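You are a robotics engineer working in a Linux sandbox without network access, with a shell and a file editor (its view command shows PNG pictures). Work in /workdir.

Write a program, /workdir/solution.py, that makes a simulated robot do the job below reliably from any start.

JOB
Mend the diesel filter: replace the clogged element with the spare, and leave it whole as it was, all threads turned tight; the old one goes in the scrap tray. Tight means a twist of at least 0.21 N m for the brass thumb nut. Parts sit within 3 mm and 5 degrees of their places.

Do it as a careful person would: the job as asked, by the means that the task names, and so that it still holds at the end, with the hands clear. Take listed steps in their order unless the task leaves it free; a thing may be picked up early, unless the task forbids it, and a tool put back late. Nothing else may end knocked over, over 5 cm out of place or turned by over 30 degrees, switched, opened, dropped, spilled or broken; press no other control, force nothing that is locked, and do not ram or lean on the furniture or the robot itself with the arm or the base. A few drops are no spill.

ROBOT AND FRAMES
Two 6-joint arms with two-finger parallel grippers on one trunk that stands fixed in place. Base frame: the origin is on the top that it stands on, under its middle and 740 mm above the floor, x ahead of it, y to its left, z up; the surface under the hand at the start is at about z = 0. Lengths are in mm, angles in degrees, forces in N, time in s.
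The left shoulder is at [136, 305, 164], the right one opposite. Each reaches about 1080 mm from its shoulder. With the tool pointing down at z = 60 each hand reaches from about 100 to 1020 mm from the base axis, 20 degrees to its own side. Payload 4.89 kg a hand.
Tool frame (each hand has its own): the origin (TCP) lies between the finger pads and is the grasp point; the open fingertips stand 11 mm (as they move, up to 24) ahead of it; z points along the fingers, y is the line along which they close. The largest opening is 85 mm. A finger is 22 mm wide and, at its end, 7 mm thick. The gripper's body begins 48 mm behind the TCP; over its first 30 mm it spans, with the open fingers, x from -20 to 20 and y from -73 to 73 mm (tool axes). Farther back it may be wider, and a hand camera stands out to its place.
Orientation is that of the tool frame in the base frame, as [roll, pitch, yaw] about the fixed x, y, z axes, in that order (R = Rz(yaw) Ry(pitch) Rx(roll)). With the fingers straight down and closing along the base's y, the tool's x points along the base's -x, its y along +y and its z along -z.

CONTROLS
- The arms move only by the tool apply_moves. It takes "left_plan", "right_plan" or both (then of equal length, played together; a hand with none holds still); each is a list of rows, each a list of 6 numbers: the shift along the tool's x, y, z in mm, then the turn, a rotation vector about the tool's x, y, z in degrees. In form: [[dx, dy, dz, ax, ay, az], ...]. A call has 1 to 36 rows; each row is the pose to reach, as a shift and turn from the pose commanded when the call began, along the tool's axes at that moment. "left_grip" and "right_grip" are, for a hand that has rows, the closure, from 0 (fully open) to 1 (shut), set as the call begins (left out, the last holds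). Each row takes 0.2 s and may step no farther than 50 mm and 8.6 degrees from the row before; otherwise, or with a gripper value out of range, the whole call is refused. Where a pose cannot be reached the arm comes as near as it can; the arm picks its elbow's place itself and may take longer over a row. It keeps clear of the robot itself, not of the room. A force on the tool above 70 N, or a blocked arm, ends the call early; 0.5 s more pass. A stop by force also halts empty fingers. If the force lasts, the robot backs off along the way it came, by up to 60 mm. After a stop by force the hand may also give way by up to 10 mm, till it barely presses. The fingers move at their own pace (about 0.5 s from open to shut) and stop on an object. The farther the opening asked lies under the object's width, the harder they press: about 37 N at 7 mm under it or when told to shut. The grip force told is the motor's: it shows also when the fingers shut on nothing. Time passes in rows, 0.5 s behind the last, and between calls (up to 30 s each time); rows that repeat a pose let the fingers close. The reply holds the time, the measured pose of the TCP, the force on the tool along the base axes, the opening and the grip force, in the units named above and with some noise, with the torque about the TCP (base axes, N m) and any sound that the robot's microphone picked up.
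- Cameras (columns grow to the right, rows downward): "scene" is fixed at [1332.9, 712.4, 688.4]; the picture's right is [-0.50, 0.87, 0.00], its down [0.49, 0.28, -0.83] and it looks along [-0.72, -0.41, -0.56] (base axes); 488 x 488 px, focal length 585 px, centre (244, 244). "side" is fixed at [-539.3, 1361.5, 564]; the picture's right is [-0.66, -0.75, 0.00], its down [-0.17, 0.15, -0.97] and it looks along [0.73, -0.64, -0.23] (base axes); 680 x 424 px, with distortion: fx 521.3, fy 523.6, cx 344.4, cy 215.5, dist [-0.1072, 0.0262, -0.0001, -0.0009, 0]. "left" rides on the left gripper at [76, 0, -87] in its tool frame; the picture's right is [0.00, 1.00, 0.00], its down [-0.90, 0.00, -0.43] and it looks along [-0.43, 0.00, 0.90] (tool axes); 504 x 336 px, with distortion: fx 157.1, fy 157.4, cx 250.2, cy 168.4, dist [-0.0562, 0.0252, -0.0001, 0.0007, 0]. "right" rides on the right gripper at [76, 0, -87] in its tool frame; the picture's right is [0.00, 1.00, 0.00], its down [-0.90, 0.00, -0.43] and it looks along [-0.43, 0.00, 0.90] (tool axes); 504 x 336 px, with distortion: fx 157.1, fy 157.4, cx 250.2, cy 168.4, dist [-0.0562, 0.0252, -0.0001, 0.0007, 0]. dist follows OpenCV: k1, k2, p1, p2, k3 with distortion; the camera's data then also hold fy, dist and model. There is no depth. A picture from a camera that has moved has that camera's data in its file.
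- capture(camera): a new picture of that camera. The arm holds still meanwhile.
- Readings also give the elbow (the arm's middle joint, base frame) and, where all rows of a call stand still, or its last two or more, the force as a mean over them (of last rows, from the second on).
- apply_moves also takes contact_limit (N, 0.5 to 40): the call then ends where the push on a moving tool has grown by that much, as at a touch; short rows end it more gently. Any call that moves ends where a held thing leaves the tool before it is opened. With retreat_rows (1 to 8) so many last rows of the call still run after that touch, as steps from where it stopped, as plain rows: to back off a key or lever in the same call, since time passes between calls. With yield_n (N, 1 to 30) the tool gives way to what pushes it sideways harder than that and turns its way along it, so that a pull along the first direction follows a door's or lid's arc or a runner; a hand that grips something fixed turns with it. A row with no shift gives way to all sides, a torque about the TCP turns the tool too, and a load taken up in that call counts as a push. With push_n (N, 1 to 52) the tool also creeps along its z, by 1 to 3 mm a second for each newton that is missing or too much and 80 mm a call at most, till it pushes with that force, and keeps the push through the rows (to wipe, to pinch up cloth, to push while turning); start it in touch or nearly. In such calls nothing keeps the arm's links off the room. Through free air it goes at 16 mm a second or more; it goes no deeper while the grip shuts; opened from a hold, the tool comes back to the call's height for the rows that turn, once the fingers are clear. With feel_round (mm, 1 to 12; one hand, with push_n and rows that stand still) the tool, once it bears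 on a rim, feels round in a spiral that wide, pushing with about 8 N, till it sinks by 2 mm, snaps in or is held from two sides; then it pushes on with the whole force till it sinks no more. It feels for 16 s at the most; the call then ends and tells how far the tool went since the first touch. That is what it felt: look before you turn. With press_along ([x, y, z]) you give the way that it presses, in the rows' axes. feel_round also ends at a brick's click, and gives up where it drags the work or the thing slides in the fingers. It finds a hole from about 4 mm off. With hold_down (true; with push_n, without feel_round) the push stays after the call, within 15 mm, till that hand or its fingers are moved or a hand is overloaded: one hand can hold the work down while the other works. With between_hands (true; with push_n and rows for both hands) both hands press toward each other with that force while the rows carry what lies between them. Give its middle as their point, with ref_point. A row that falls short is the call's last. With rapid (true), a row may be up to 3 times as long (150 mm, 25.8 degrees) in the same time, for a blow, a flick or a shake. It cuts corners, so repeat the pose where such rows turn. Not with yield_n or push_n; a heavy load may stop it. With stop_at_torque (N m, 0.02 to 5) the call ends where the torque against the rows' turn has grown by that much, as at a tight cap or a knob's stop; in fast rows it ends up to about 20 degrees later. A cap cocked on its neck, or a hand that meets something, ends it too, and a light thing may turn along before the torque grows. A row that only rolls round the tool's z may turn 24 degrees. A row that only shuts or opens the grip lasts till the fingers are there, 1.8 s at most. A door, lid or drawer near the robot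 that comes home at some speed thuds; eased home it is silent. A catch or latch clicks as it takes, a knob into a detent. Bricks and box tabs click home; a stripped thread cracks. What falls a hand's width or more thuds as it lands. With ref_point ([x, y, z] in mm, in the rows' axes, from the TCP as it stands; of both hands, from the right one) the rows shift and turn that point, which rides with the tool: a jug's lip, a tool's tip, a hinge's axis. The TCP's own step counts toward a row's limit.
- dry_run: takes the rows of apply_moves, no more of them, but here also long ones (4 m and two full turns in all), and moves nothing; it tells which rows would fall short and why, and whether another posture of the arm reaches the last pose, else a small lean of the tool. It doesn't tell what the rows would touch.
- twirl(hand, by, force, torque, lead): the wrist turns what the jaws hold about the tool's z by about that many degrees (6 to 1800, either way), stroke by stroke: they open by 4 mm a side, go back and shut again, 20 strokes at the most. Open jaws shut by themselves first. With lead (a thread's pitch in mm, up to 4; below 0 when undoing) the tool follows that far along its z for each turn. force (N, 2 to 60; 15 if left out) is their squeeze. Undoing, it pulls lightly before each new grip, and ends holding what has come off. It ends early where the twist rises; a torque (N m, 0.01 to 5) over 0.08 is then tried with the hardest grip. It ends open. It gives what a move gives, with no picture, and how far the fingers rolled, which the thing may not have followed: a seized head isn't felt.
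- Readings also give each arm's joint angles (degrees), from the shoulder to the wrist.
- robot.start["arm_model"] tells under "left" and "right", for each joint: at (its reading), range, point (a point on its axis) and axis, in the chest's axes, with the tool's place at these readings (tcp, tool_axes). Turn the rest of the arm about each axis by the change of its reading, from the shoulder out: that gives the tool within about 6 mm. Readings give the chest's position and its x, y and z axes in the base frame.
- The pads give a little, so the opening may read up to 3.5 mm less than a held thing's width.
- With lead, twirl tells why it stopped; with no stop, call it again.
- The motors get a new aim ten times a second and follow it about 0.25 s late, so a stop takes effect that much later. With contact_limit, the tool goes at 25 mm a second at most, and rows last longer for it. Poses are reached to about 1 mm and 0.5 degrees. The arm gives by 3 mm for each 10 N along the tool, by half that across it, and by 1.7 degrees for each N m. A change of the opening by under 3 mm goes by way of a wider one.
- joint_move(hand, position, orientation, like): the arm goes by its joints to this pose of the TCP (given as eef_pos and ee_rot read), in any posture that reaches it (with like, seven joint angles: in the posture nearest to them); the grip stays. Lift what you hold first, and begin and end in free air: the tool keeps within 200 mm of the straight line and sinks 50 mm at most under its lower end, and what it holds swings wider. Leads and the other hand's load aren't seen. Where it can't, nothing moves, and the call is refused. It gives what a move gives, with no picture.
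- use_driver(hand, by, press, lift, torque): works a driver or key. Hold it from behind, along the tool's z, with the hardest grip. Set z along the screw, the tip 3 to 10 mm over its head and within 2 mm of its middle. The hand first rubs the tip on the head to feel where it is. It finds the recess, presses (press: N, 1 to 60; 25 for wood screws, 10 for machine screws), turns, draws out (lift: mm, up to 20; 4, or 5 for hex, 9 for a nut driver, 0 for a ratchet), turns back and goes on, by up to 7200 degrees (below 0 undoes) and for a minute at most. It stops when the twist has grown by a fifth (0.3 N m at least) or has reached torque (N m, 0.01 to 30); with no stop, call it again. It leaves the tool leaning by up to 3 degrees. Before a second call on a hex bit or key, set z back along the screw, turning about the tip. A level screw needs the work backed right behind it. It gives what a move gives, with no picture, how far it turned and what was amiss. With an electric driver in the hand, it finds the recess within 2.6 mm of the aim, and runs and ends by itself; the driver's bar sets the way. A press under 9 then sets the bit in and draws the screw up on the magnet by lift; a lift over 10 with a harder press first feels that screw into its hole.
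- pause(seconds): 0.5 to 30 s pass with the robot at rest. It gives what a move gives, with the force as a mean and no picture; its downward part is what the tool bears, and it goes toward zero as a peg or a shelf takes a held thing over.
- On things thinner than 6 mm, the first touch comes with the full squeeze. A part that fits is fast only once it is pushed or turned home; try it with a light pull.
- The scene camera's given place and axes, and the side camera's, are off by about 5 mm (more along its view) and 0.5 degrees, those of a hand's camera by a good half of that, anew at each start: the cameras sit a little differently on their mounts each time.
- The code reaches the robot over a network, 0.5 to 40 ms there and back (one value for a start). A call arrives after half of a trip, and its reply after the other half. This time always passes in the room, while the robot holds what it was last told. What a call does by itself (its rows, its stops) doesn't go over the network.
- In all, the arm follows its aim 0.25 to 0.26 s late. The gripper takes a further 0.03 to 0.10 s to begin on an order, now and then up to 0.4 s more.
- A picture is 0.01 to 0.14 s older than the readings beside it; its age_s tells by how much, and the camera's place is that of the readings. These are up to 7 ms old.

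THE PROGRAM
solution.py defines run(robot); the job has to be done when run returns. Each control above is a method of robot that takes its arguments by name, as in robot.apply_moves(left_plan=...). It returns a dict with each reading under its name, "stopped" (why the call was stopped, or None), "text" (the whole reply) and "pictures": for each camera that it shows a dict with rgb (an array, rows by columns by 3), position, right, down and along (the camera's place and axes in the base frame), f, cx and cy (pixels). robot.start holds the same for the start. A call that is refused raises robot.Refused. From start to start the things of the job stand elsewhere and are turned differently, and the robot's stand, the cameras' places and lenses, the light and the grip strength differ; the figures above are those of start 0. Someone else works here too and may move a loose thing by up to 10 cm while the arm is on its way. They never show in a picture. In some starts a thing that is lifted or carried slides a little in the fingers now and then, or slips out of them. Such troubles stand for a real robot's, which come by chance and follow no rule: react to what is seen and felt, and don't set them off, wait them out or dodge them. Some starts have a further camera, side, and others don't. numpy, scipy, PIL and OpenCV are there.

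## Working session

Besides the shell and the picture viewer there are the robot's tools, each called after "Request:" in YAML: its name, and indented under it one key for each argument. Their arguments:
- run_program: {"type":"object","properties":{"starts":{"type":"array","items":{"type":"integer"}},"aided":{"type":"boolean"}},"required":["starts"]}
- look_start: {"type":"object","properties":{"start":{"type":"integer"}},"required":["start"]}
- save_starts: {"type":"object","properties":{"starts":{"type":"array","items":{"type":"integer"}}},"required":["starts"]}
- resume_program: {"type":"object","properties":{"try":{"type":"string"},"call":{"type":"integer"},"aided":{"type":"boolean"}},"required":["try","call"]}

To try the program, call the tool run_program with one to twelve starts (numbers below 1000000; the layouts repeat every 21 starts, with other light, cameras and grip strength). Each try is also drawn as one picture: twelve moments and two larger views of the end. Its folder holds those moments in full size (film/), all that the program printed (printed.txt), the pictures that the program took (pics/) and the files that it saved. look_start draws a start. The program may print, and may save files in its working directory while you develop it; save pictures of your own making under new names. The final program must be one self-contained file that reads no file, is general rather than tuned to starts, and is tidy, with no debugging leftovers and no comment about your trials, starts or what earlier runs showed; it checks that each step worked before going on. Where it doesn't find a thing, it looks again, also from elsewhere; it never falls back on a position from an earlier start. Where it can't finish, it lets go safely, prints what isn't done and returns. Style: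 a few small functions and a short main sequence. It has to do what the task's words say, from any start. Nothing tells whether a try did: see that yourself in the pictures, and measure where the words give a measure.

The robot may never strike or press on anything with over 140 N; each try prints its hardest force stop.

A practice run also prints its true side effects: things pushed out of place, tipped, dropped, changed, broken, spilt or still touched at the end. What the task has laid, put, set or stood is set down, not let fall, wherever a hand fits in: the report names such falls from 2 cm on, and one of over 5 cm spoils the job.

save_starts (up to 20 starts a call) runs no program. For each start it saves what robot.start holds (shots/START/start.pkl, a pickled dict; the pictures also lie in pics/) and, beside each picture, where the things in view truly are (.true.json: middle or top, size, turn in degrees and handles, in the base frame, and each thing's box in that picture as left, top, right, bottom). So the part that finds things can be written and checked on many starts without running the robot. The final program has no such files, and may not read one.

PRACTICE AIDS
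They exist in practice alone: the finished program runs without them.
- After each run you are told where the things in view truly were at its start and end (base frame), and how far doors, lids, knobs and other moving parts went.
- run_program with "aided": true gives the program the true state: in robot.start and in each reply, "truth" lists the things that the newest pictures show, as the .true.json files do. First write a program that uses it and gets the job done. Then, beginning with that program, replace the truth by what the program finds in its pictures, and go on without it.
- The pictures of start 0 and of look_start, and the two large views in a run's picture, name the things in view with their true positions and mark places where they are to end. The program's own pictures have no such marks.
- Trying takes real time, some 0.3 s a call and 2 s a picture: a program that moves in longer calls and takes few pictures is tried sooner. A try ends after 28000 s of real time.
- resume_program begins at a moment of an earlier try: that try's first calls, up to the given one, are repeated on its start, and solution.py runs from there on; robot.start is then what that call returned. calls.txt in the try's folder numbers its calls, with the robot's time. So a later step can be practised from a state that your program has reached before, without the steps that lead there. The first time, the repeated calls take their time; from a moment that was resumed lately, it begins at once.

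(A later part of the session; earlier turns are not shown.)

View /workdir/pics/m0.png

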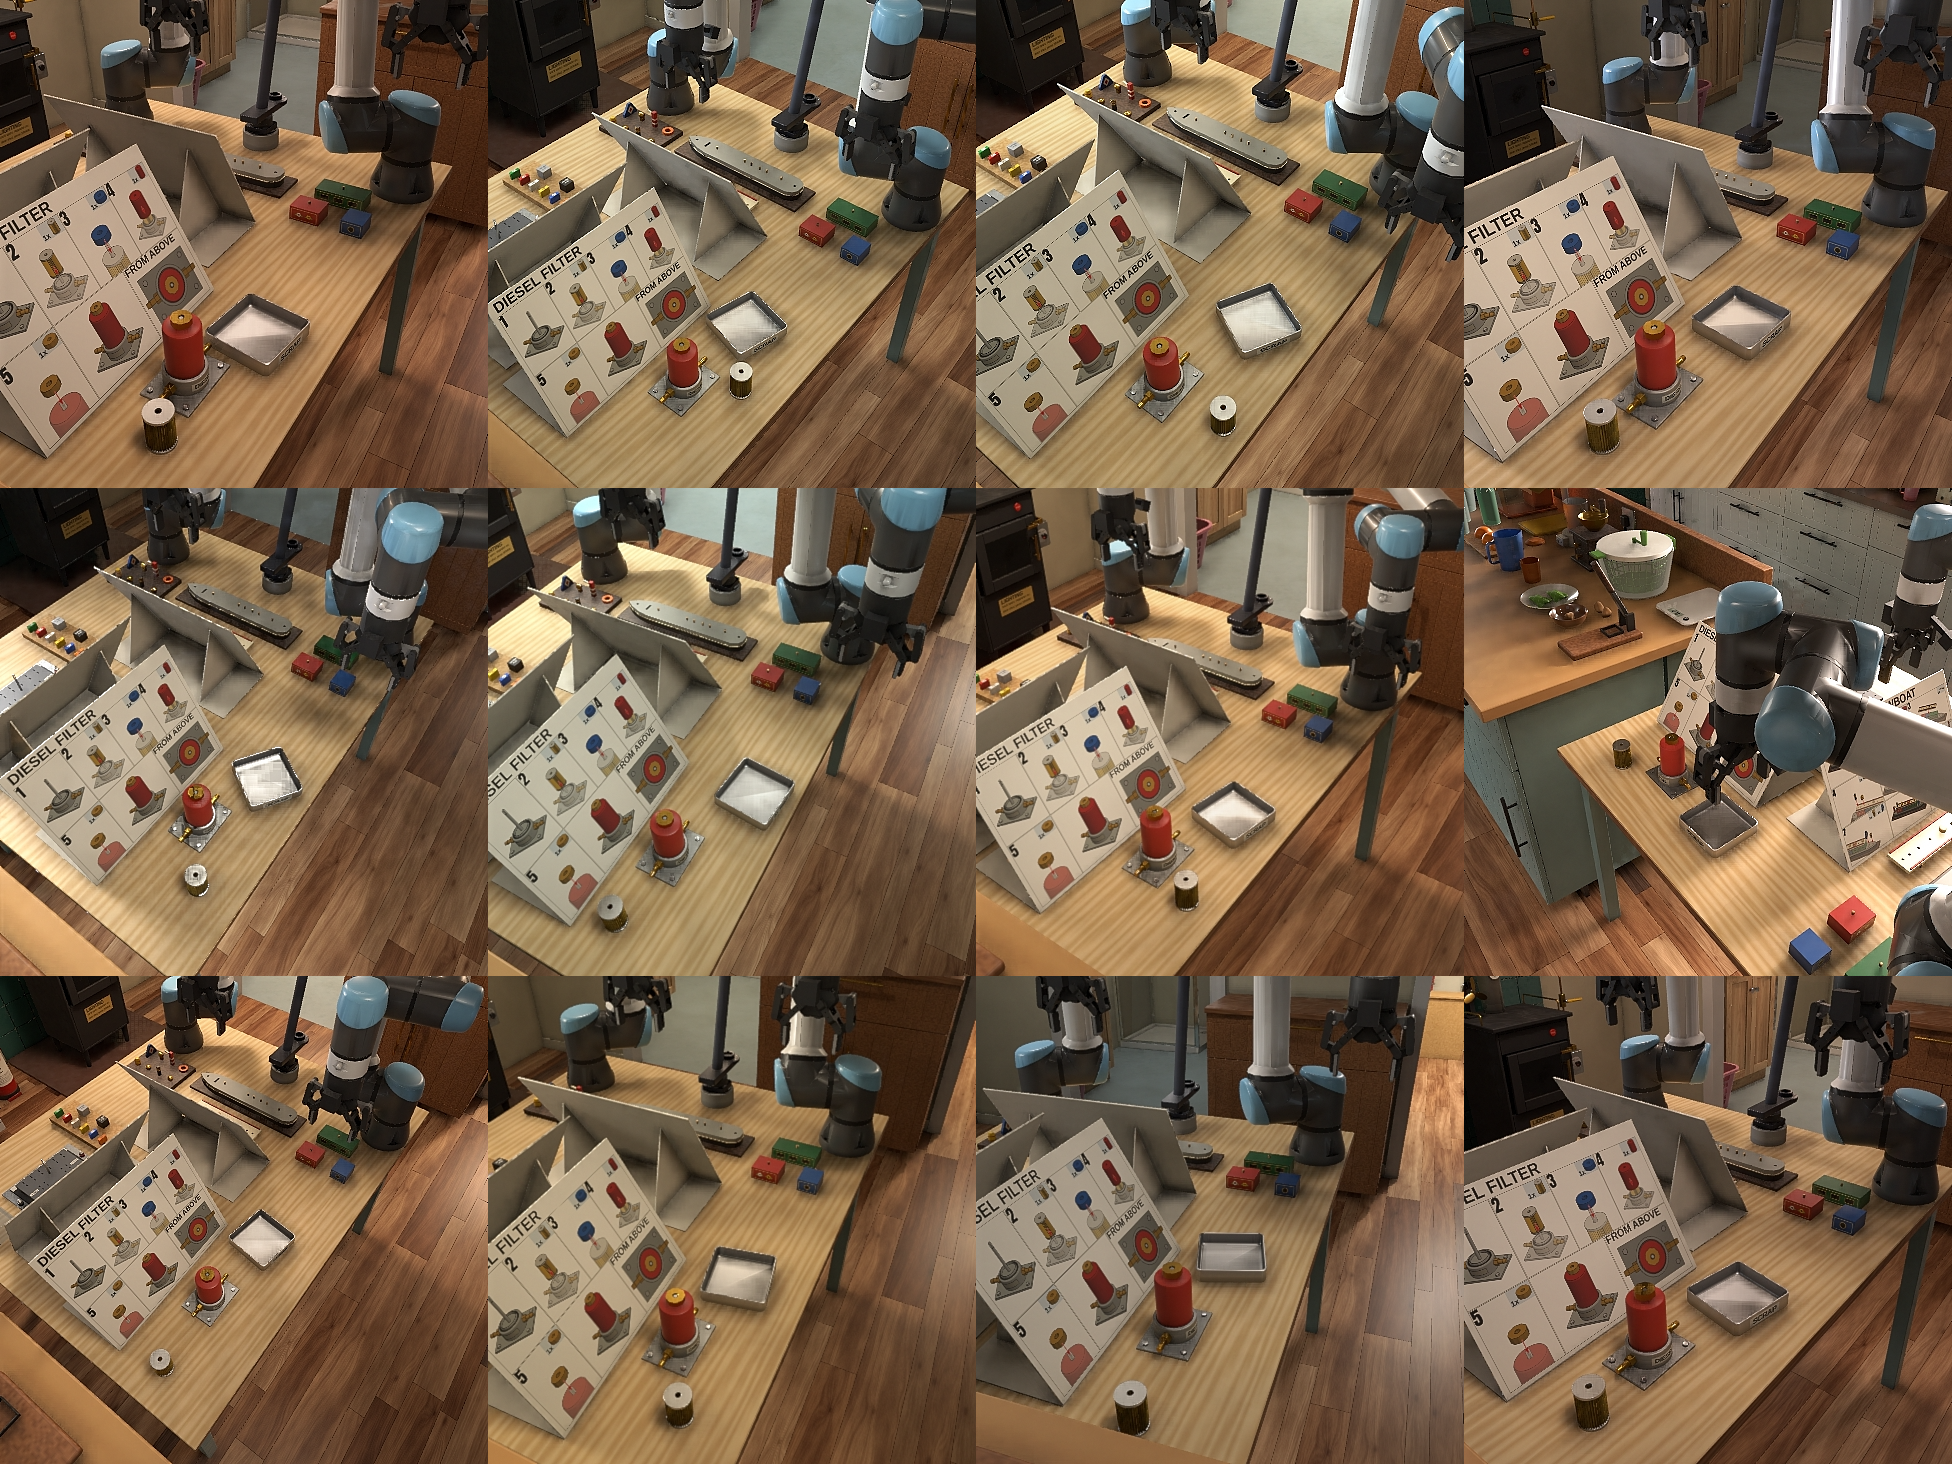

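View /workdir/pics/m1.png

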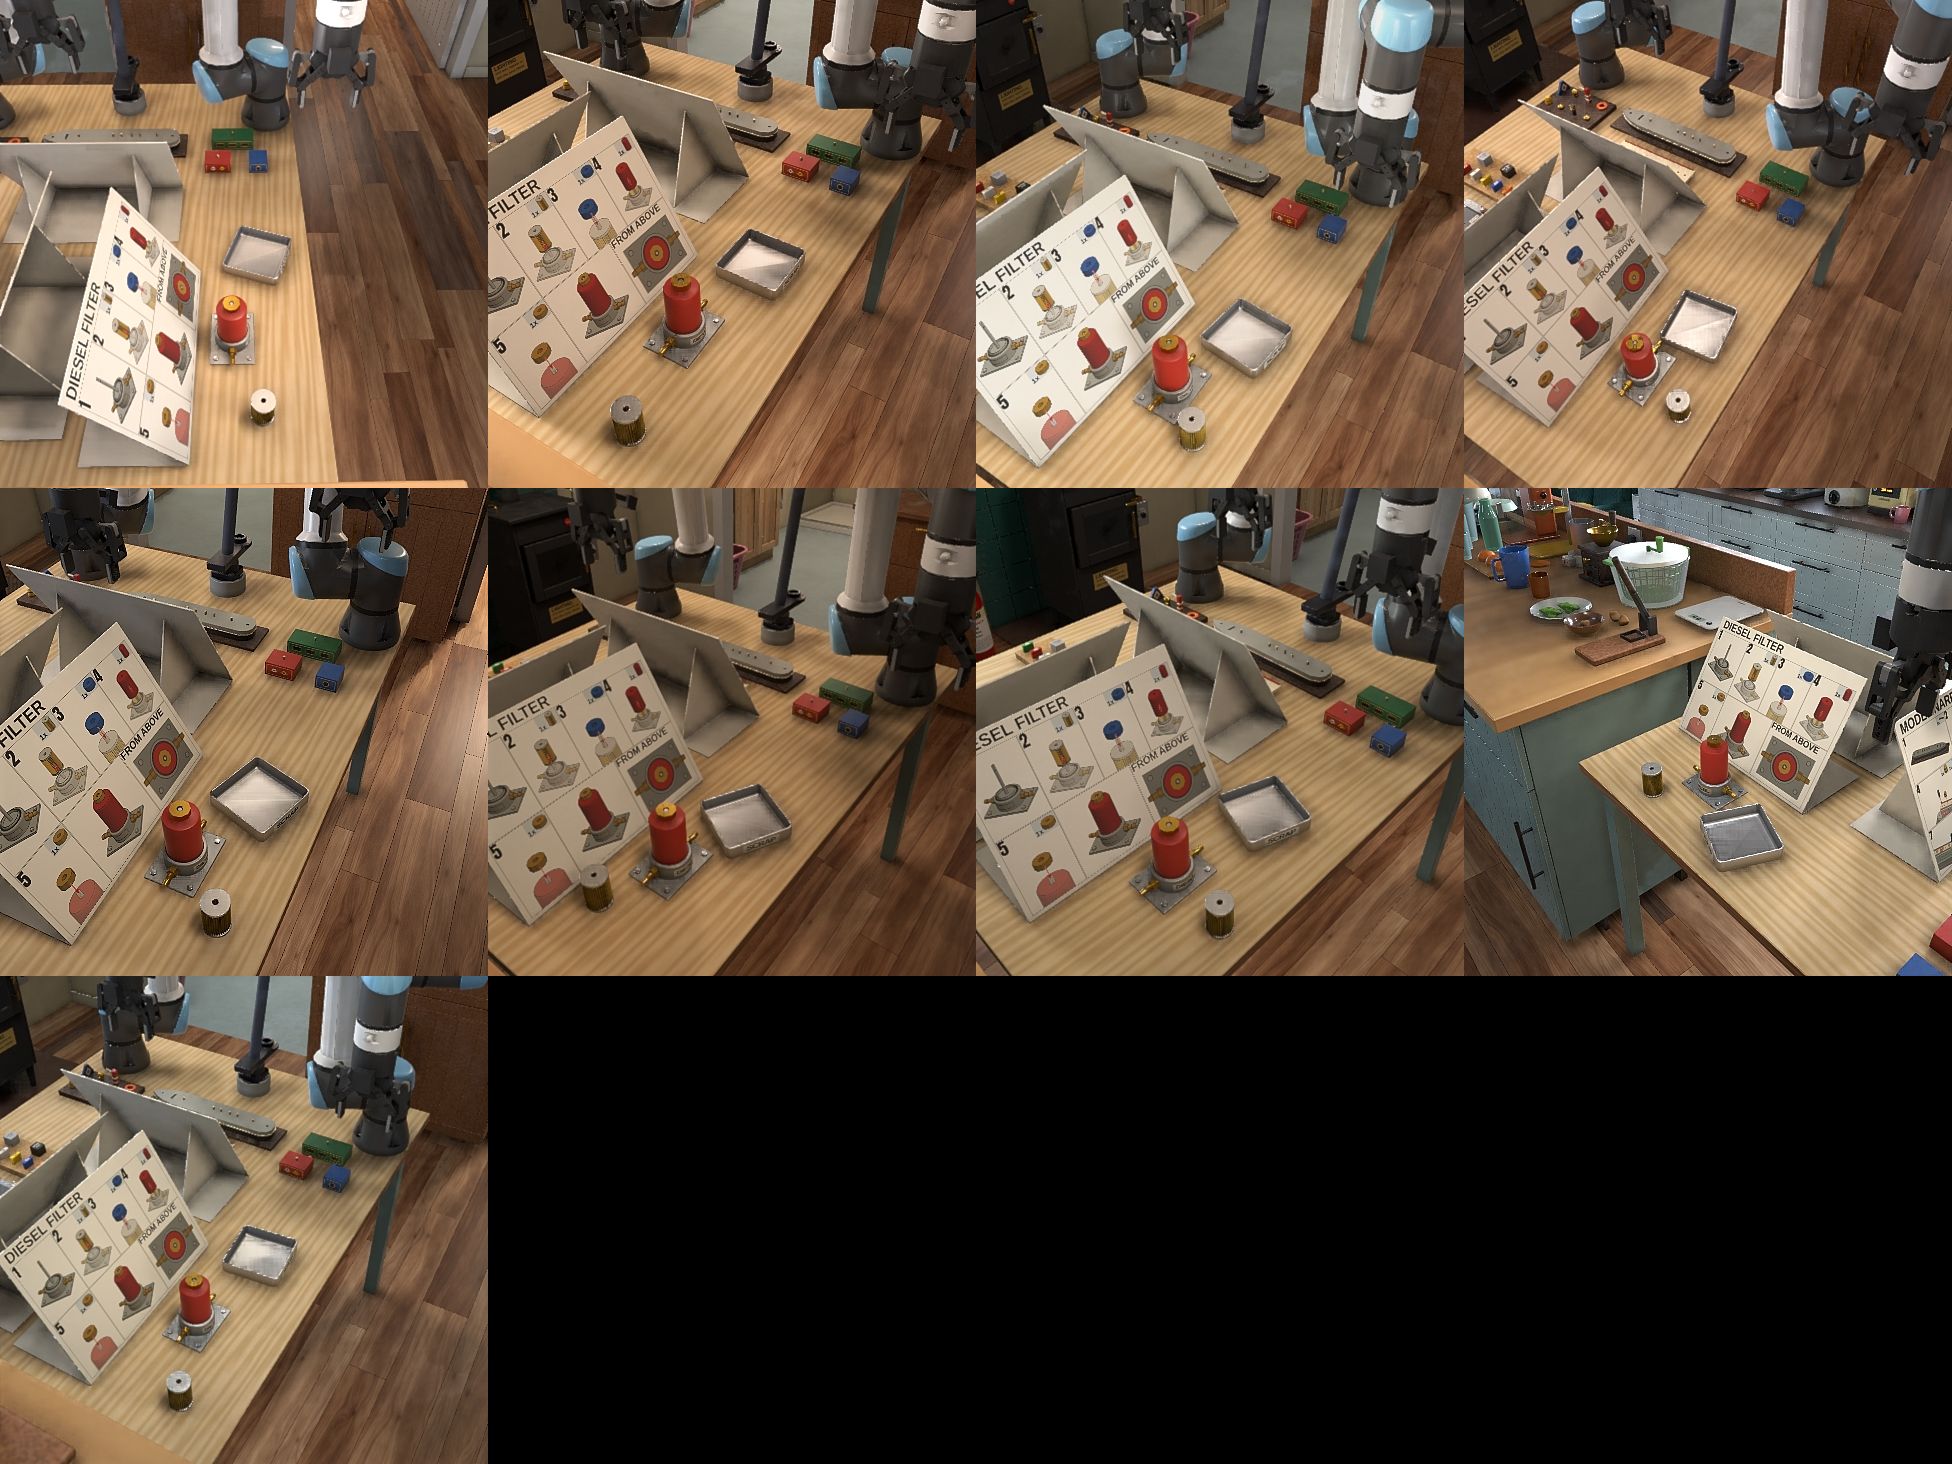

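```bash
cd /workdir; python3 -c "
import cv2,numpy as np
a=cv2.imread('shots/16/pics/000_scene.png')[110:470,0:330]
b=cv2.imread('shots/14/pics/000_scene.png')[128:488,0:330]
cv2.imwrite('pics/z.png',cv2.resize(np.hstack([a,b]),None,fx=3,fy=3,interpolation=cv2.INTER_CUBIC))
"
```

```text
(no output)
```

View /workdir/pics/z.png

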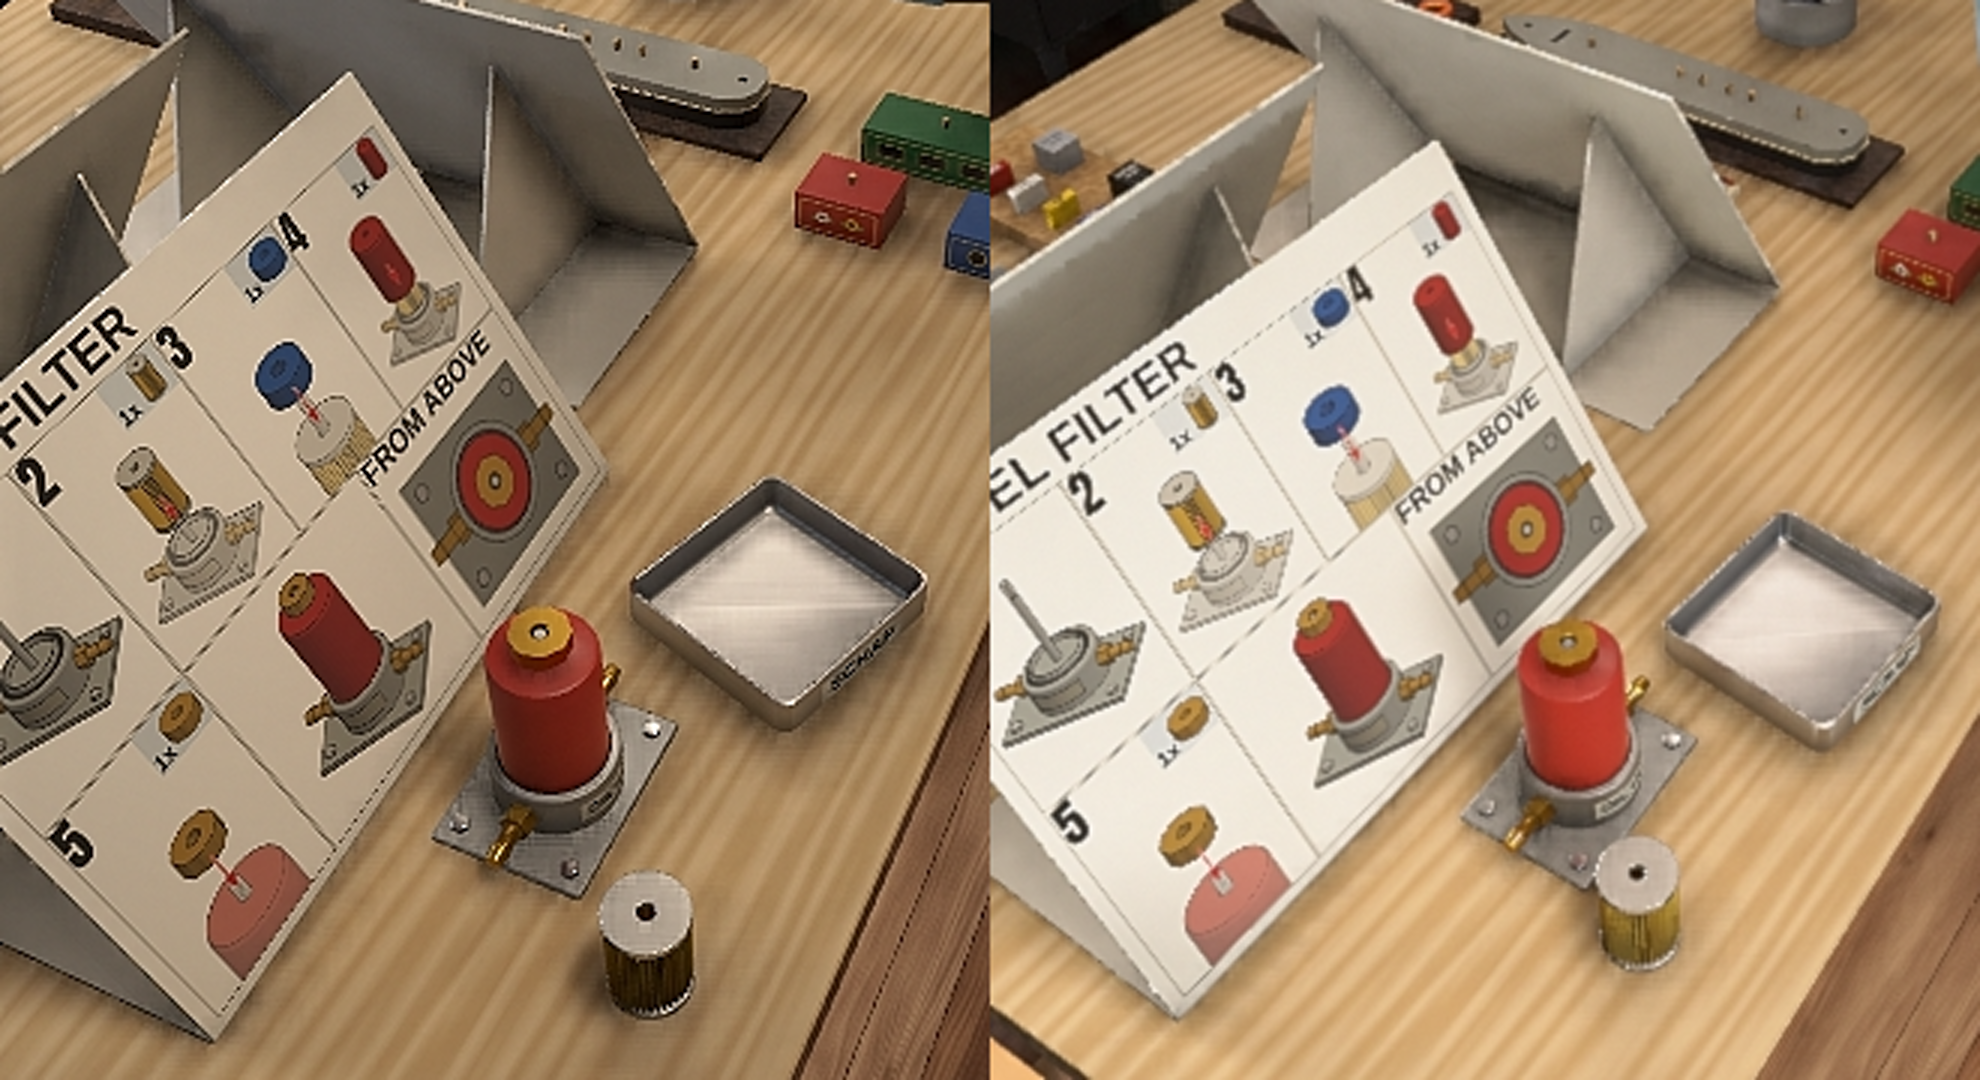

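```bash
mkdir -p /workdir/dev; cd /workdir; cat > dev/lib.py <<'EOF'
import numpy as np, cv2, pickle
from scipy.spatial.transform import Rotation as Rot

def down(yaw=0.0, lean=0.0):
    """Tool axes with the fingers down; yaw about the vertical, lean about the closing line."""
    return (Rot.from_euler('z', yaw, degrees=True) * Rot.from_euler('y', 180 - lean, degrees=True)).as_matrix()

class Hand:
    def __init__(s, robot):
        s.robot = robot; s.log=[]
        s.take(robot.start)
        s.cp, s.cR = s.p.copy(), s.R.copy()
    def take(s, r):
        s.r = r
        if 'left_eef_pos' in r:
            s.p = np.array(r['left_eef_pos'], float)
            s.R = Rot.from_euler('xyz', r['left_ee_rot'], degrees=True).as_matrix()
            s.gap = r['left_finger_gap']; s.f=np.array(r['left_ft_force'])
        return r
    def show(s, tag):
        r=s.r
        print(tag, 't',r.get('clock'), 'p', r['left_eef_pos'], r['left_ee_rot'], 'cmd', np.round(s.cp,1), 'F', r['left_ft_force'], 'T', r['left_ft_torque'], 'gap', r['left_finger_gap'], r['left_grip_force'], 'stop', r['stopped'], 'q',r['left_joint angles'], list(r.get('pictures',{})))
    def sync(s):
        s.cp, s.cR = s.p.copy(), s.R.copy()
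    def rows(s, p, R, step=40, turn=8):
        d = s.cR.T @ (np.array(p, float) - s.cp)
        w = Rot.from_matrix(s.cR.T @ R).as_rotvec(degrees=True)
        n = int(max(1, np.ceil(np.linalg.norm(d) / step), np.ceil(np.linalg.norm(w) / turn)))
        return [list(map(float, np.r_[d, w] * k / n)) for k in range(1, n + 1)]
    def move(s, p=None, R=None, step=40, hold=0, **kw):
        p = s.cp if p is None else np.array(p,float); R = s.cR if R is None else R
        rows = s.rows(p, R, step)
        rows += [rows[-1]]*hold
        r = s.take(s.robot.apply_moves(left_plan=rows, **kw))
        if r['stopped']: s.sync()
        else: s.cp, s.cR = p.copy(), R.copy()
        return r
    def grip(s, gap):
        return s.take(s.robot.apply_moves(left_plan=[[0]*6], left_grip=float(np.clip(1-gap/85,0,1))))
    def snap(s, tag, cam='left'):
        r = s.robot.capture(camera=cam)
        pic = r['pictures'][cam]
        s.take(r)
        pickle.dump(dict(pic=pic,p=s.p,R=s.R,gap=s.gap,truth=r.get('truth')), open(f'{tag}_{cam}.pkl','wb'))
        return pic
EOF
cat > dev/e1.py <<'EOF'
def run(robot):
    h=Hand(robot)
    r=h.move([830,320,300],down(0)); print(r['text']); print(r.keys()); h.show('above')
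    h.snap('a'); print(h.r['text']); print(h.r.keys())
    for x,y,lean in [(1025,357,0),(1025,357,10),(1025,357,15),(1025,357,20),(1025,357,25),(990,375,0),(970,344,0),(950,390,0),(1080,357,30),(1080,357,40)]:
        d = h.cR.T @ (np.array([x,y,55.]) - h.cp); w=Rot.from_matrix(h.cR.T @ down(0,lean)).as_rotvec(degrees=True)
        print(x,y,lean, robot.dry_run(left_plan=[list(map(float,np.r_[d,w]))])['text'])
    h.move([830,320,170],down(0)); h.show('close'); h.snap('b')
    for yaw in (-90,90,0):
        h.move([830,320,170],down(yaw)); h.show('yaw'); h.snap(f'y{yaw}')
    h.grip(45); h.show('pre')
    h.move([830,320,144],down(0),step=10); h.show('at'); h.snap('c'); h.snap('c','scene')
    h.grip(27); h.show('grip'); h.snap('d')
    for i in range(4):
        r=h.take(robot.twirl(hand='left',by=-360,force=20,lead=-1.5,torque=0.6)); print(r['text']); h.show('tw'); h.snap(f't{i}')
        print({k:v for k,v in r.items() if k not in('text','pictures','truth')})
EOF
cat dev/lib.py dev/e1.py > solution.py
```

```text
(no output)
```

Request:
run_program:
  starts: [0]
  aided: true

```text
start 0: the program ran to its end; ended at 164 s after 34 calls; force stops 0; side effects: none; picture: runs/003_start0/film.png
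truly, at the start (base frame, mm): spare middle [940.0, 355.0, 32.0], turned 54.0 degrees; filter cover middle [830.0, 320.0, 76.0], turned -180.0 degrees; brass thumb nut middle [830.0, 320.0, 124.0], turned -180.0 degrees; scrap tray top [694.0, 372.0, 4.0], turned -7.0 degrees; model boat leaflet middle [469.0, -20.0, 133.0], turned -90.0 degrees; cabin roof middle [322.0, -20.0, 21.0], turned -90.0 degrees; model hull middle [205.0, -20.0, 26.0], turned -90.0 degrees; red cabin middle [290.0, 280.0, 21.0], turned -90.0 degrees; blue cabin middle [290.0, 390.0, 17.0], turned -90.0 degrees
truly, at the end (base frame, mm): spare middle [940.0, 355.0, 32.0], turned 54.0 degrees; filter cover middle [830.0, 320.0, 76.0], turned -180.0 degrees; brass thumb nut middle [830.0, 320.0, 129.0], turned 179.0 degrees; scrap tray top [694.0, 372.0, 4.0], turned -7.0 degrees; diesel filter leaflet middle [831.0, 143.0, 133.0], turned 180.0 degrees; scrap tray middle [694.0, 372.0, 15.0], turned 173.0 degrees; model boat leaflet middle [469.0, -20.0, 133.0], turned -90.0 degrees; cabin roof middle [322.0, -20.0, 21.0], turned -90.0 degrees; model hull middle [205.0, -20.0, 26.0], turned -90.0 degrees; fuse box leaflet middle [820.0, -81.0, 133.0], turned 0.0 degrees; nutcracker middle [1270.0, 260.0, 196.0], turned 180.0 degrees; red cabin middle [290.0, 280.0, 21.0], turned -90.0 degrees
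.01, 0.02], 'left_finger_gap': 47.9, 'left_grip_force': 0.1, 'left_joint angles': [-2.8, 41.5, 0.0, 62.2, 104.2, 89.1, -3.2], 'left_elbow': [340.4, 427.8, 482.6], 'right_eef_pos': [388.1, 13.9, 362.4], 'right_ee_rot': [-180.0, 0.0, 180.0], 'right_ft_force': [0.6, -0.2, -0.1], 'right_mean force': [-0.01, 0.08, -0.08], 'right_ft_torque': [-0.02, -0.01, 0.0], 'right_finger_gap': 85.2, 'right_grip_force': 0.0, 'right_joint angles': [38.6, 4.8, 0.0, 82.7, 87.6, 90.0, 38.6], 'right_elbow': [82.8, -390.1, 590.0], 'chest position': [-0.1, 0.0, 164.1], 'chest axes': [[1.0, 0.0, 0.0], [0.0, 1.0, 0.0], [0.0, 0.0, 1.0]], 'fingers rolled': -360.0, 'strokes': 4}
clock: 163.9
left_eef_pos: [829.6, 320.4, 149.8]
left_ee_rot: [-178.4, 0.5, 179.7]
left_ft_force: [0.8, 0.2, -1.2]
left_mean force: [0.06, -0.03, -0.07]
left_ft_torque: [-0.02, 0.05, -0.03]
left_finger_gap: 47.9
left_grip_force: 0.1
left_joint angles: [-3.1, 41.3, 0.0, 62.4, 104.1, 88.4, -3.4]
left_elbow: [337.4, 428.5, 484.9]
right_eef_pos: [388.1, 14.0, 362.4]
right_ee_rot: [-180.0, 0.0, 180.0]
right_ft_force: [0.0, 0.3, -0.3]
right_mean force: [-0.07, -0.01, 0.27]
right_ft_torque: [-0.03, 0.0, -0.02]
right_finger_gap: 85.2
right_grip_force: 0.1
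right_joint angles: [38.6, 4.8, 0.0, 82.7, 87.6, 90.0, 38.6]
right_elbow: [82.8, -390.1, 590.0]
chest position: [-0.1, 0.0, 164.1]
chest axes: [[1.0, 0.0, 0.0], [0.0, 1.0, 0.0], [0.0, 0.0, 1.0]]
fingers rolled: -360.0
strokes: 4
tw t 163.9 p [829.6, 320.4, 149.8] [-178.4, 0.5, 179.7] cmd [830. 320. 144.] F [0.8, 0.2, -1.2] T [-0.02, 0.05, -0.03] gap 47.9 0.1 stop None q [-3.1, 41.3, 0.0, 62.4, 104.1, 88.4, -3.4] []
{'stopped': None, 'clock': 163.9, 'left_eef_pos': [829.6, 320.4, 149.8], 'left_ee_rot': [-178.4, 0.5, 179.7], 'left_ft_force': [0.8, 0.2, -1.2], 'left_mean force': [0.06, -0.03, -0.07], 'left_ft_torque': [-0.02, 0.05, -0.03], 'left_finger_gap': 47.9, 'left_grip_force': 0.1, 'left_joint angles': [-3.1, 41.3, 0.0, 62.4, 104.1, 88.4, -3.4], 'left_elbow': [337.4, 428.5, 484.9], 'right_eef_pos': [388.1, 14.0, 362.4], 'right_ee_rot': [-180.0, 0.0, 180.0], 'right_ft_force': [0.0, 0.3, -0.3], 'right_mean force': [-0.07, -0.01, 0.27], 'right_ft_torque': [-0.03, 0.0, -0.02], 'right_finger_gap': 85.2, 'right_grip_force': 0.1, 'right_joint angles': [38.6, 4.8, 0.0, 82.7, 87.6, 90.0, 38.6], 'right_elbow': [82.8, -390.1, 590.0], 'chest position': [-0.1, 0.0, 164.1], 'chest axes': [[1.0, 0.0, 0.0], [0.0, 1.0, 0.0], [0.0, 0.0, 1.0]], 'fingers rolled': -360.0, 'strokes': 4}
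```

```bash
cd /workdir; ls -R runs/003_start0 | head -70; grep -v "^right_\|^chest\|^{" runs/003_start0/printed.txt | cut -c1-400; cat runs/003_start0/calls.txt
```

```text
runs/003_start0:
a_left.pkl
b_left.pkl
c_left.pkl
c_scene.pkl
calls.txt
d_left.pkl
film
film.png
pics
printed.txt
solution.py
t0_left.pkl
t1_left.pkl
t2_left.pkl
t3_left.pkl
y-90_left.pkl
y0_left.pkl
y90_left.pkl

runs/003_start0/film:
00_0s.png
01_6s.png
02_6s.png
03_14s.png
04_19s.png
05_55s.png
06_55s.png
07_91s.png
08_128s.png
09_164s.png
10_164s.png
11_164s.png

runs/003_start0/pics:
000_left.json
000_left.png
000_right.json
000_right.png
000_scene.json
000_scene.png
000_side.json
000_side.png
002_left.json
002_left.png
015_left.json
015_left.png
017_left.json
017_left.png
020_left.json
020_left.png
022_left.json
022_left.png
025_left.json
025_left.png
026_scene.json
026_scene.png
028_left.json
028_left.png
031_left.json
031_left.png
034_left.json
034_left.png
037_left.json
037_left.png
040_left.json
040_left.png
clock: 3.5
left_eef_pos: [832.2, 319.1, 302.2]
left_ee_rot: [-180.0, 0.0, -180.0]
left_ft_force: [-0.3, 0.2, -0.1]
left_ft_torque: [0.03, -0.01, -0.01]
left_finger_gap: 85.3
left_grip_force: 0.1
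left_joint angles: [-2.5, 41.1, 0.0, 40.1, 81.2, 90.0, -2.5]
left_elbow: [338.0, 423.2, 483.6]
left joints allow a turn about the tool's z of: [170.0, -170.0]
dict_keys(['stopped', 'text', 'clock', 'left_eef_pos', 'left_ee_rot', 'left_ft_force', 'left_ft_torque', 'left_finger_gap', 'left_grip_force', 'left_joint angles', 'left_elbow', 'right_eef_pos', 'right_ee_rot', 'right_ft_force', 'right_ft_torque', 'right_finger_gap', 'right_grip_force', 'right_joint angles', 'right_elbow', "left joints allow a turn about the tool's z of", 'chest position', 'chest 
above t 3.5 p [832.2, 319.1, 302.2] [-180.0, 0.0, -180.0] cmd [830. 320. 300.] F [-0.3, 0.2, -0.1] T [0.03, -0.01, -0.01] gap 85.3 0.1 stop None q [-2.5, 41.1, 0.0, 40.1, 81.2, 90.0, -2.5] []
taken
dict_keys(['stopped', 'text', 'taken', 'truth', 'pictures'])
1025 357 0 left hand would fall short: row 1 (row 1: joint 3 at its end (1 is at the shoulder); short by 102.0 mm and 0.0 degrees; no clear posture reaches the last pose from here; it does with the tool turned by [0.0, -30.0, 0.0] degrees about the base axes)
1025 357 10 left hand would fall short: row 1 (row 1: joint 3 at its end (1 is at the shoulder); short by 11.0 mm and 0.0 degrees; no clear posture reaches the last pose from here; it does with the tool turned by [0.0, -30.0, 0.0] degrees about the base axes)
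1025 357 15 every row is in reach
1025 357 20 every row is in reach
1025 357 25 every row is in reach
990 375 0 left hand would fall short: row 1 (row 1: joint 3 at its end (1 is at the shoulder); short by 25.0 mm and 0.0 degrees; no clear posture reaches the last pose from here; it does with the tool turned by [21.0, -21.0, 0.0] degrees about the base axes)
970 344 0 every row is in reach
950 390 0 every row is in reach
1080 357 30 every row is in reach
1080 357 40 every row is in reach
close t 5.6 p [830.3, 318.4, 171.2] [-180.0, 0.0, -180.0] cmd [830. 320. 170.] F [-0.3, 1.0, 0.1] T [0.02, -0.02, -0.01] gap 85.3 0.0 stop None q [-2.4, 41.2, 0.0, 59.2, 100.4, 90.0, -2.4] []
yaw t 8.6 p [829.8, 319.1, 169.7] [-179.9, 0.1, 90.0] cmd [830. 320. 170.] F [0.3, 0.6, 0.3] T [0.0, -0.02, 0.01] gap 85.3 0.0 stop None q [-2.5, 41.2, 0.0, 59.3, 100.4, 89.9, -92.5] []
yaw t 13.7 p [830.6, 319.7, 170.1] [179.9, 0.1, -90.2] cmd [830. 320. 170.] F [-0.2, 0.0, -0.7] T [-0.03, -0.01, -0.02] gap 85.3 0.1 stop None q [-2.5, 41.3, 0.0, 59.2, 100.4, 90.1, 87.4] []
yaw t 16.6 p [829.9, 319.2, 170.4] [-179.9, 0.1, 179.8] cmd [830. 320. 170.] F [-0.2, 0.5, 0.4] T [0.03, -0.01, -0.01] gap 85.3 0.1 stop None q [-2.5, 41.0, 0.0, 59.6, 100.7, 89.9, -2.7] []
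pre t 17.5 p [829.9, 319.2, 170.3] [-179.9, 0.1, 179.8] cmd [830. 320. 170.] F [-0.1, 0.0, -0.7] T [-0.02, -0.01, -0.03] gap 45.2 0.1 stop None q [-2.5, 41.0, 0.0, 59.6, 100.7, 89.9, -2.7] []
at t 18.6 p [830.0, 319.2, 143.7] [-179.9, 0.1, 179.9] cmd [830. 320. 144.] F [-0.4, 0.1, -0.4] T [0.02, 0.02, -0.02] gap 45.2 0.1 stop None q [-2.5, 41.9, 0.0, 62.0, 104.1, 89.9, -2.7] []
grip t 19.6 p [830.2, 320.1, 143.9] [-180.0, 0.1, 179.9] cmd [830. 320. 144.] F [0.5, 0.4, 0.2] T [-0.05, 0.01, 0.01] gap 32.1 21.5 stop None q [-2.6, 41.9, 0.0, 62.0, 104.1, 90.0, -2.7] []
clock: 55.4
left_eef_pos: [830.1, 319.9, 145.1]
left_ee_rot: [-179.7, 0.4, 179.8]
left_ft_force: [0.3, 0.6, 0.6]
left_mean force: [0.03, -0.12, -0.07]
left_ft_torque: [0.02, -0.05, 0.0]
left_finger_gap: 47.9
left_grip_force: 0.2
left_joint angles: [-2.6, 41.7, 0.0, 62.3, 104.3, 89.7, -2.8]
left_elbow: [341.1, 425.5, 483.5]
fingers rolled: -360.0
strokes: 4
tw t 55.4 p [830.1, 319.9, 145.1] [-179.7, 0.4, 179.8] cmd [830. 320. 144.] F [0.3, 0.6, 0.6] T [0.02, -0.05, 0.0] gap 47.9 0.2 stop None q [-2.6, 41.7, 0.0, 62.3, 104.3, 89.7, -2.8] []
clock: 91.4
left_eef_pos: [829.4, 320.2, 146.5]
left_ee_rot: [-179.5, 0.3, 179.6]
left_ft_force: [-0.1, 0.1, -0.3]
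left_mean force: [0.03, 0.0, -0.16]
left_ft_torque: [-0.02, 0.01, 0.0]
left_finger_gap: 47.9
left_grip_force: 0.1
left_joint angles: [-2.7, 41.6, 0.0, 62.3, 104.1, 89.5, -3.1]
left_elbow: [344.0, 426.2, 480.8]
fingers rolled: -360.0
strokes: 4
tw t 91.4 p [829.4, 320.2, 146.5] [-179.5, 0.3, 179.6] cmd [830. 320. 144.] F [-0.1, 0.1, -0.3] T [-0.02, 0.01, 0.0] gap 47.9 0.1 stop None q [-2.7, 41.6, 0.0, 62.3, 104.1, 89.5, -3.1] []
clock: 127.5
left_eef_pos: [830.4, 319.3, 147.8]
left_ee_rot: [-179.1, 0.5, 179.6]
left_ft_force: [-0.5, 0.1, 0.6]
left_mean force: [0.01, -0.11, -0.04]
left_ft_torque: [0.0, -0.01, 0.02]
left_finger_gap: 47.9
left_grip_force: 0.1
left_joint angles: [-2.8, 41.5, 0.0, 62.2, 104.2, 89.1, -3.2]
left_elbow: [340.4, 427.8, 482.6]
fingers rolled: -360.0
strokes: 4
tw t 127.5 p [830.4, 319.3, 147.8] [-179.1, 0.5, 179.6] cmd [830. 320. 144.] F [-0.5, 0.1, 0.6] T [0.0, -0.01, 0.02] gap 47.9 0.1 stop None q [-2.8, 41.5, 0.0, 62.2, 104.2, 89.1, -3.2] []
clock: 163.9
left_eef_pos: [829.6, 320.4, 149.8]
left_ee_rot: [-178.4, 0.5, 179.7]
left_ft_force: [0.8, 0.2, -1.2]
left_mean force: [0.06, -0.03, -0.07]
left_ft_torque: [-0.02, 0.05, -0.03]
left_finger_gap: 47.9
left_grip_force: 0.1
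left_joint angles: [-3.1, 41.3, 0.0, 62.4, 104.1, 88.4, -3.4]
left_elbow: [337.4, 428.5, 484.9]
fingers rolled: -360.0
strokes: 4
tw t 163.9 p [829.6, 320.4, 149.8] [-178.4, 0.5, 179.7] cmd [830. 320. 144.] F [0.8, 0.2, -1.2] T [-0.02, 0.05, -0.03] gap 47.9 0.1 stop None q [-3.1, 41.3, 0.0, 62.4, 104.1, 88.4, -3.4] []
1 3.5 s apply_moves
2 3.5 s capture
3 3.5 s dry_run
4 3.5 s dry_run
5 3.5 s dry_run
6 3.5 s dry_run
7 3.5 s dry_run
8 3.5 s dry_run
9 3.5 s dry_run
10 3.5 s dry_run
11 3.5 s dry_run
12 3.5 s dry_run
13 5.6 s apply_moves
14 5.6 s capture
15 8.6 s apply_moves
16 8.6 s capture
17 13.7 s apply_moves
18 13.7 s capture
19 16.6 s apply_moves
20 16.6 s capture
21 17.5 s apply_moves
22 18.6 s apply_moves
23 18.6 s capture
24 18.6 s capture
25 19.6 s apply_moves
26 19.6 s capture
27 55.4 s twirl
28 55.4 s capture
29 91.4 s twirl
30 91.4 s capture
31 127.5 s twirl
32 127.5 s capture
33 163.9 s twirl
34 163.9 s capture
```

View /workdir/runs/003_start0/film.png

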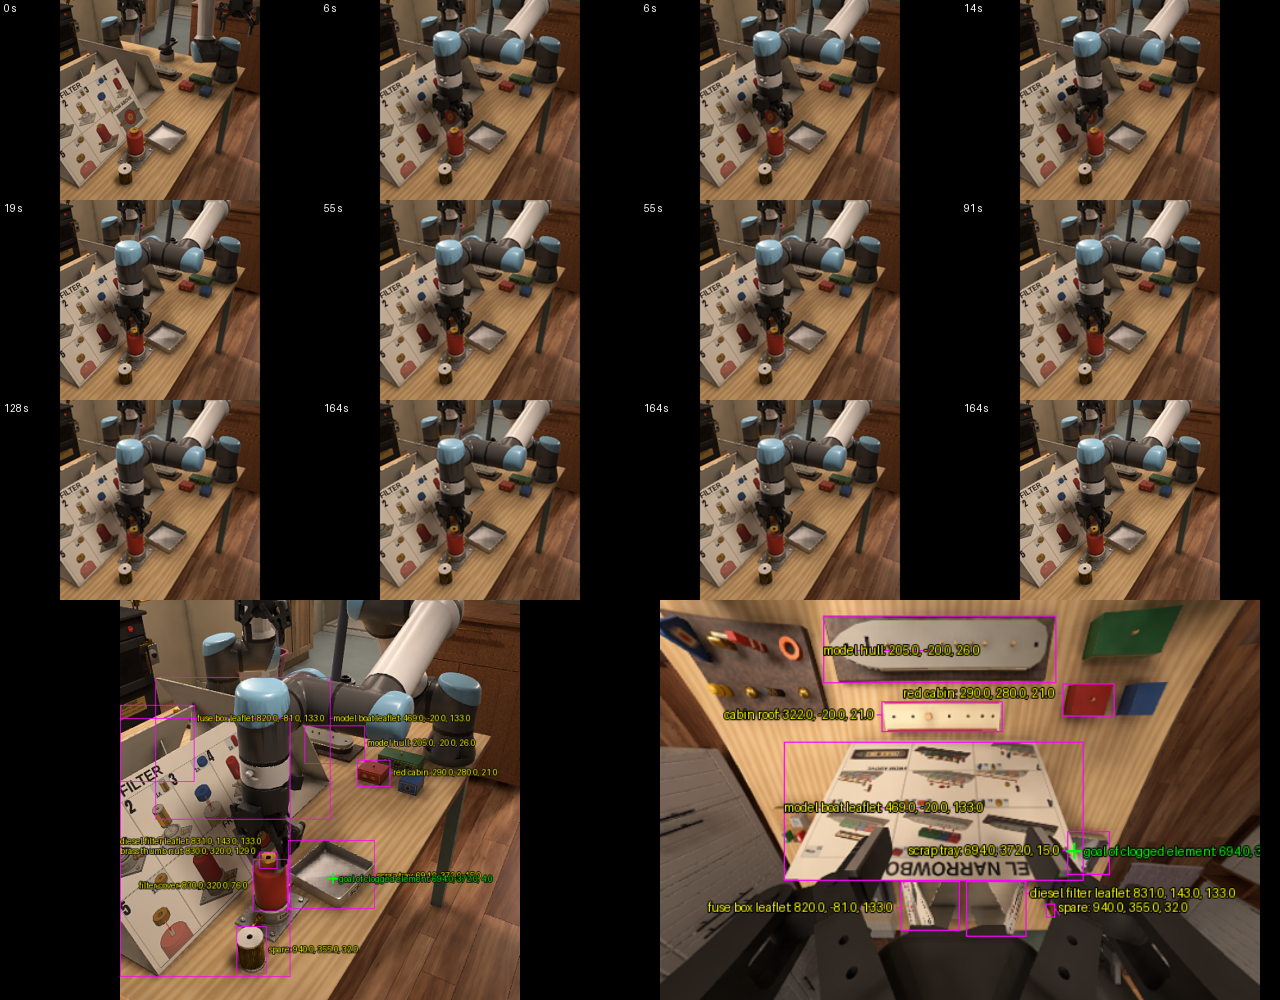

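```bash
cd /workdir; cat > dev/mont.py <<'EOF'
import sys,cv2,numpy as np,pickle
# usage: mont.py out cols scale [crop x0,y0,x1,y1|-] files...
out,cols,sc,crop=sys.argv[1],int(sys.argv[2]),float(sys.argv[3]),sys.argv[4]
ims=[]
for f in sys.argv[5:]:
    im=pickle.load(open(f,'rb'))['pic']['rgb'][:,:,::-1].copy() if f.endswith('pkl') else cv2.imread(f)
    if crop!='-':
        x0,y0,x1,y1=map(int,crop.split(',')); im=im[y0:y1,x0:x1]
    im=cv2.resize(im,None,fx=sc,fy=sc,interpolation=cv2.INTER_CUBIC)
    cv2.putText(im,'/'.join(f.replace('/pics','').split('/')[-2:]),(2,12),0,0.45,(0,255,255),1)
    ims.append(im)
H=max(i.shape[0] for i in ims);W=max(i.shape[1] for i in ims)
ims=[cv2.copyMakeBorder(i,0,H-i.shape[0],0,W-i.shape[1],0) for i in ims]
while len(ims)%cols: ims.append(np.zeros_like(ims[0]))
cv2.imwrite(out,np.vstack([np.hstack(ims[i:i+cols]) for i in range(0,len(ims),cols)]))
EOF
R=runs/003_start0; python3 dev/mont.py pics/z.png 2 1.9 - $R/a_left.pkl $R/b_left.pkl $R/y90_left.pkl $R/y-90_left.pkl $R/d_left.pkl $R/t3_left.pkl
```

```text
(no output)
```

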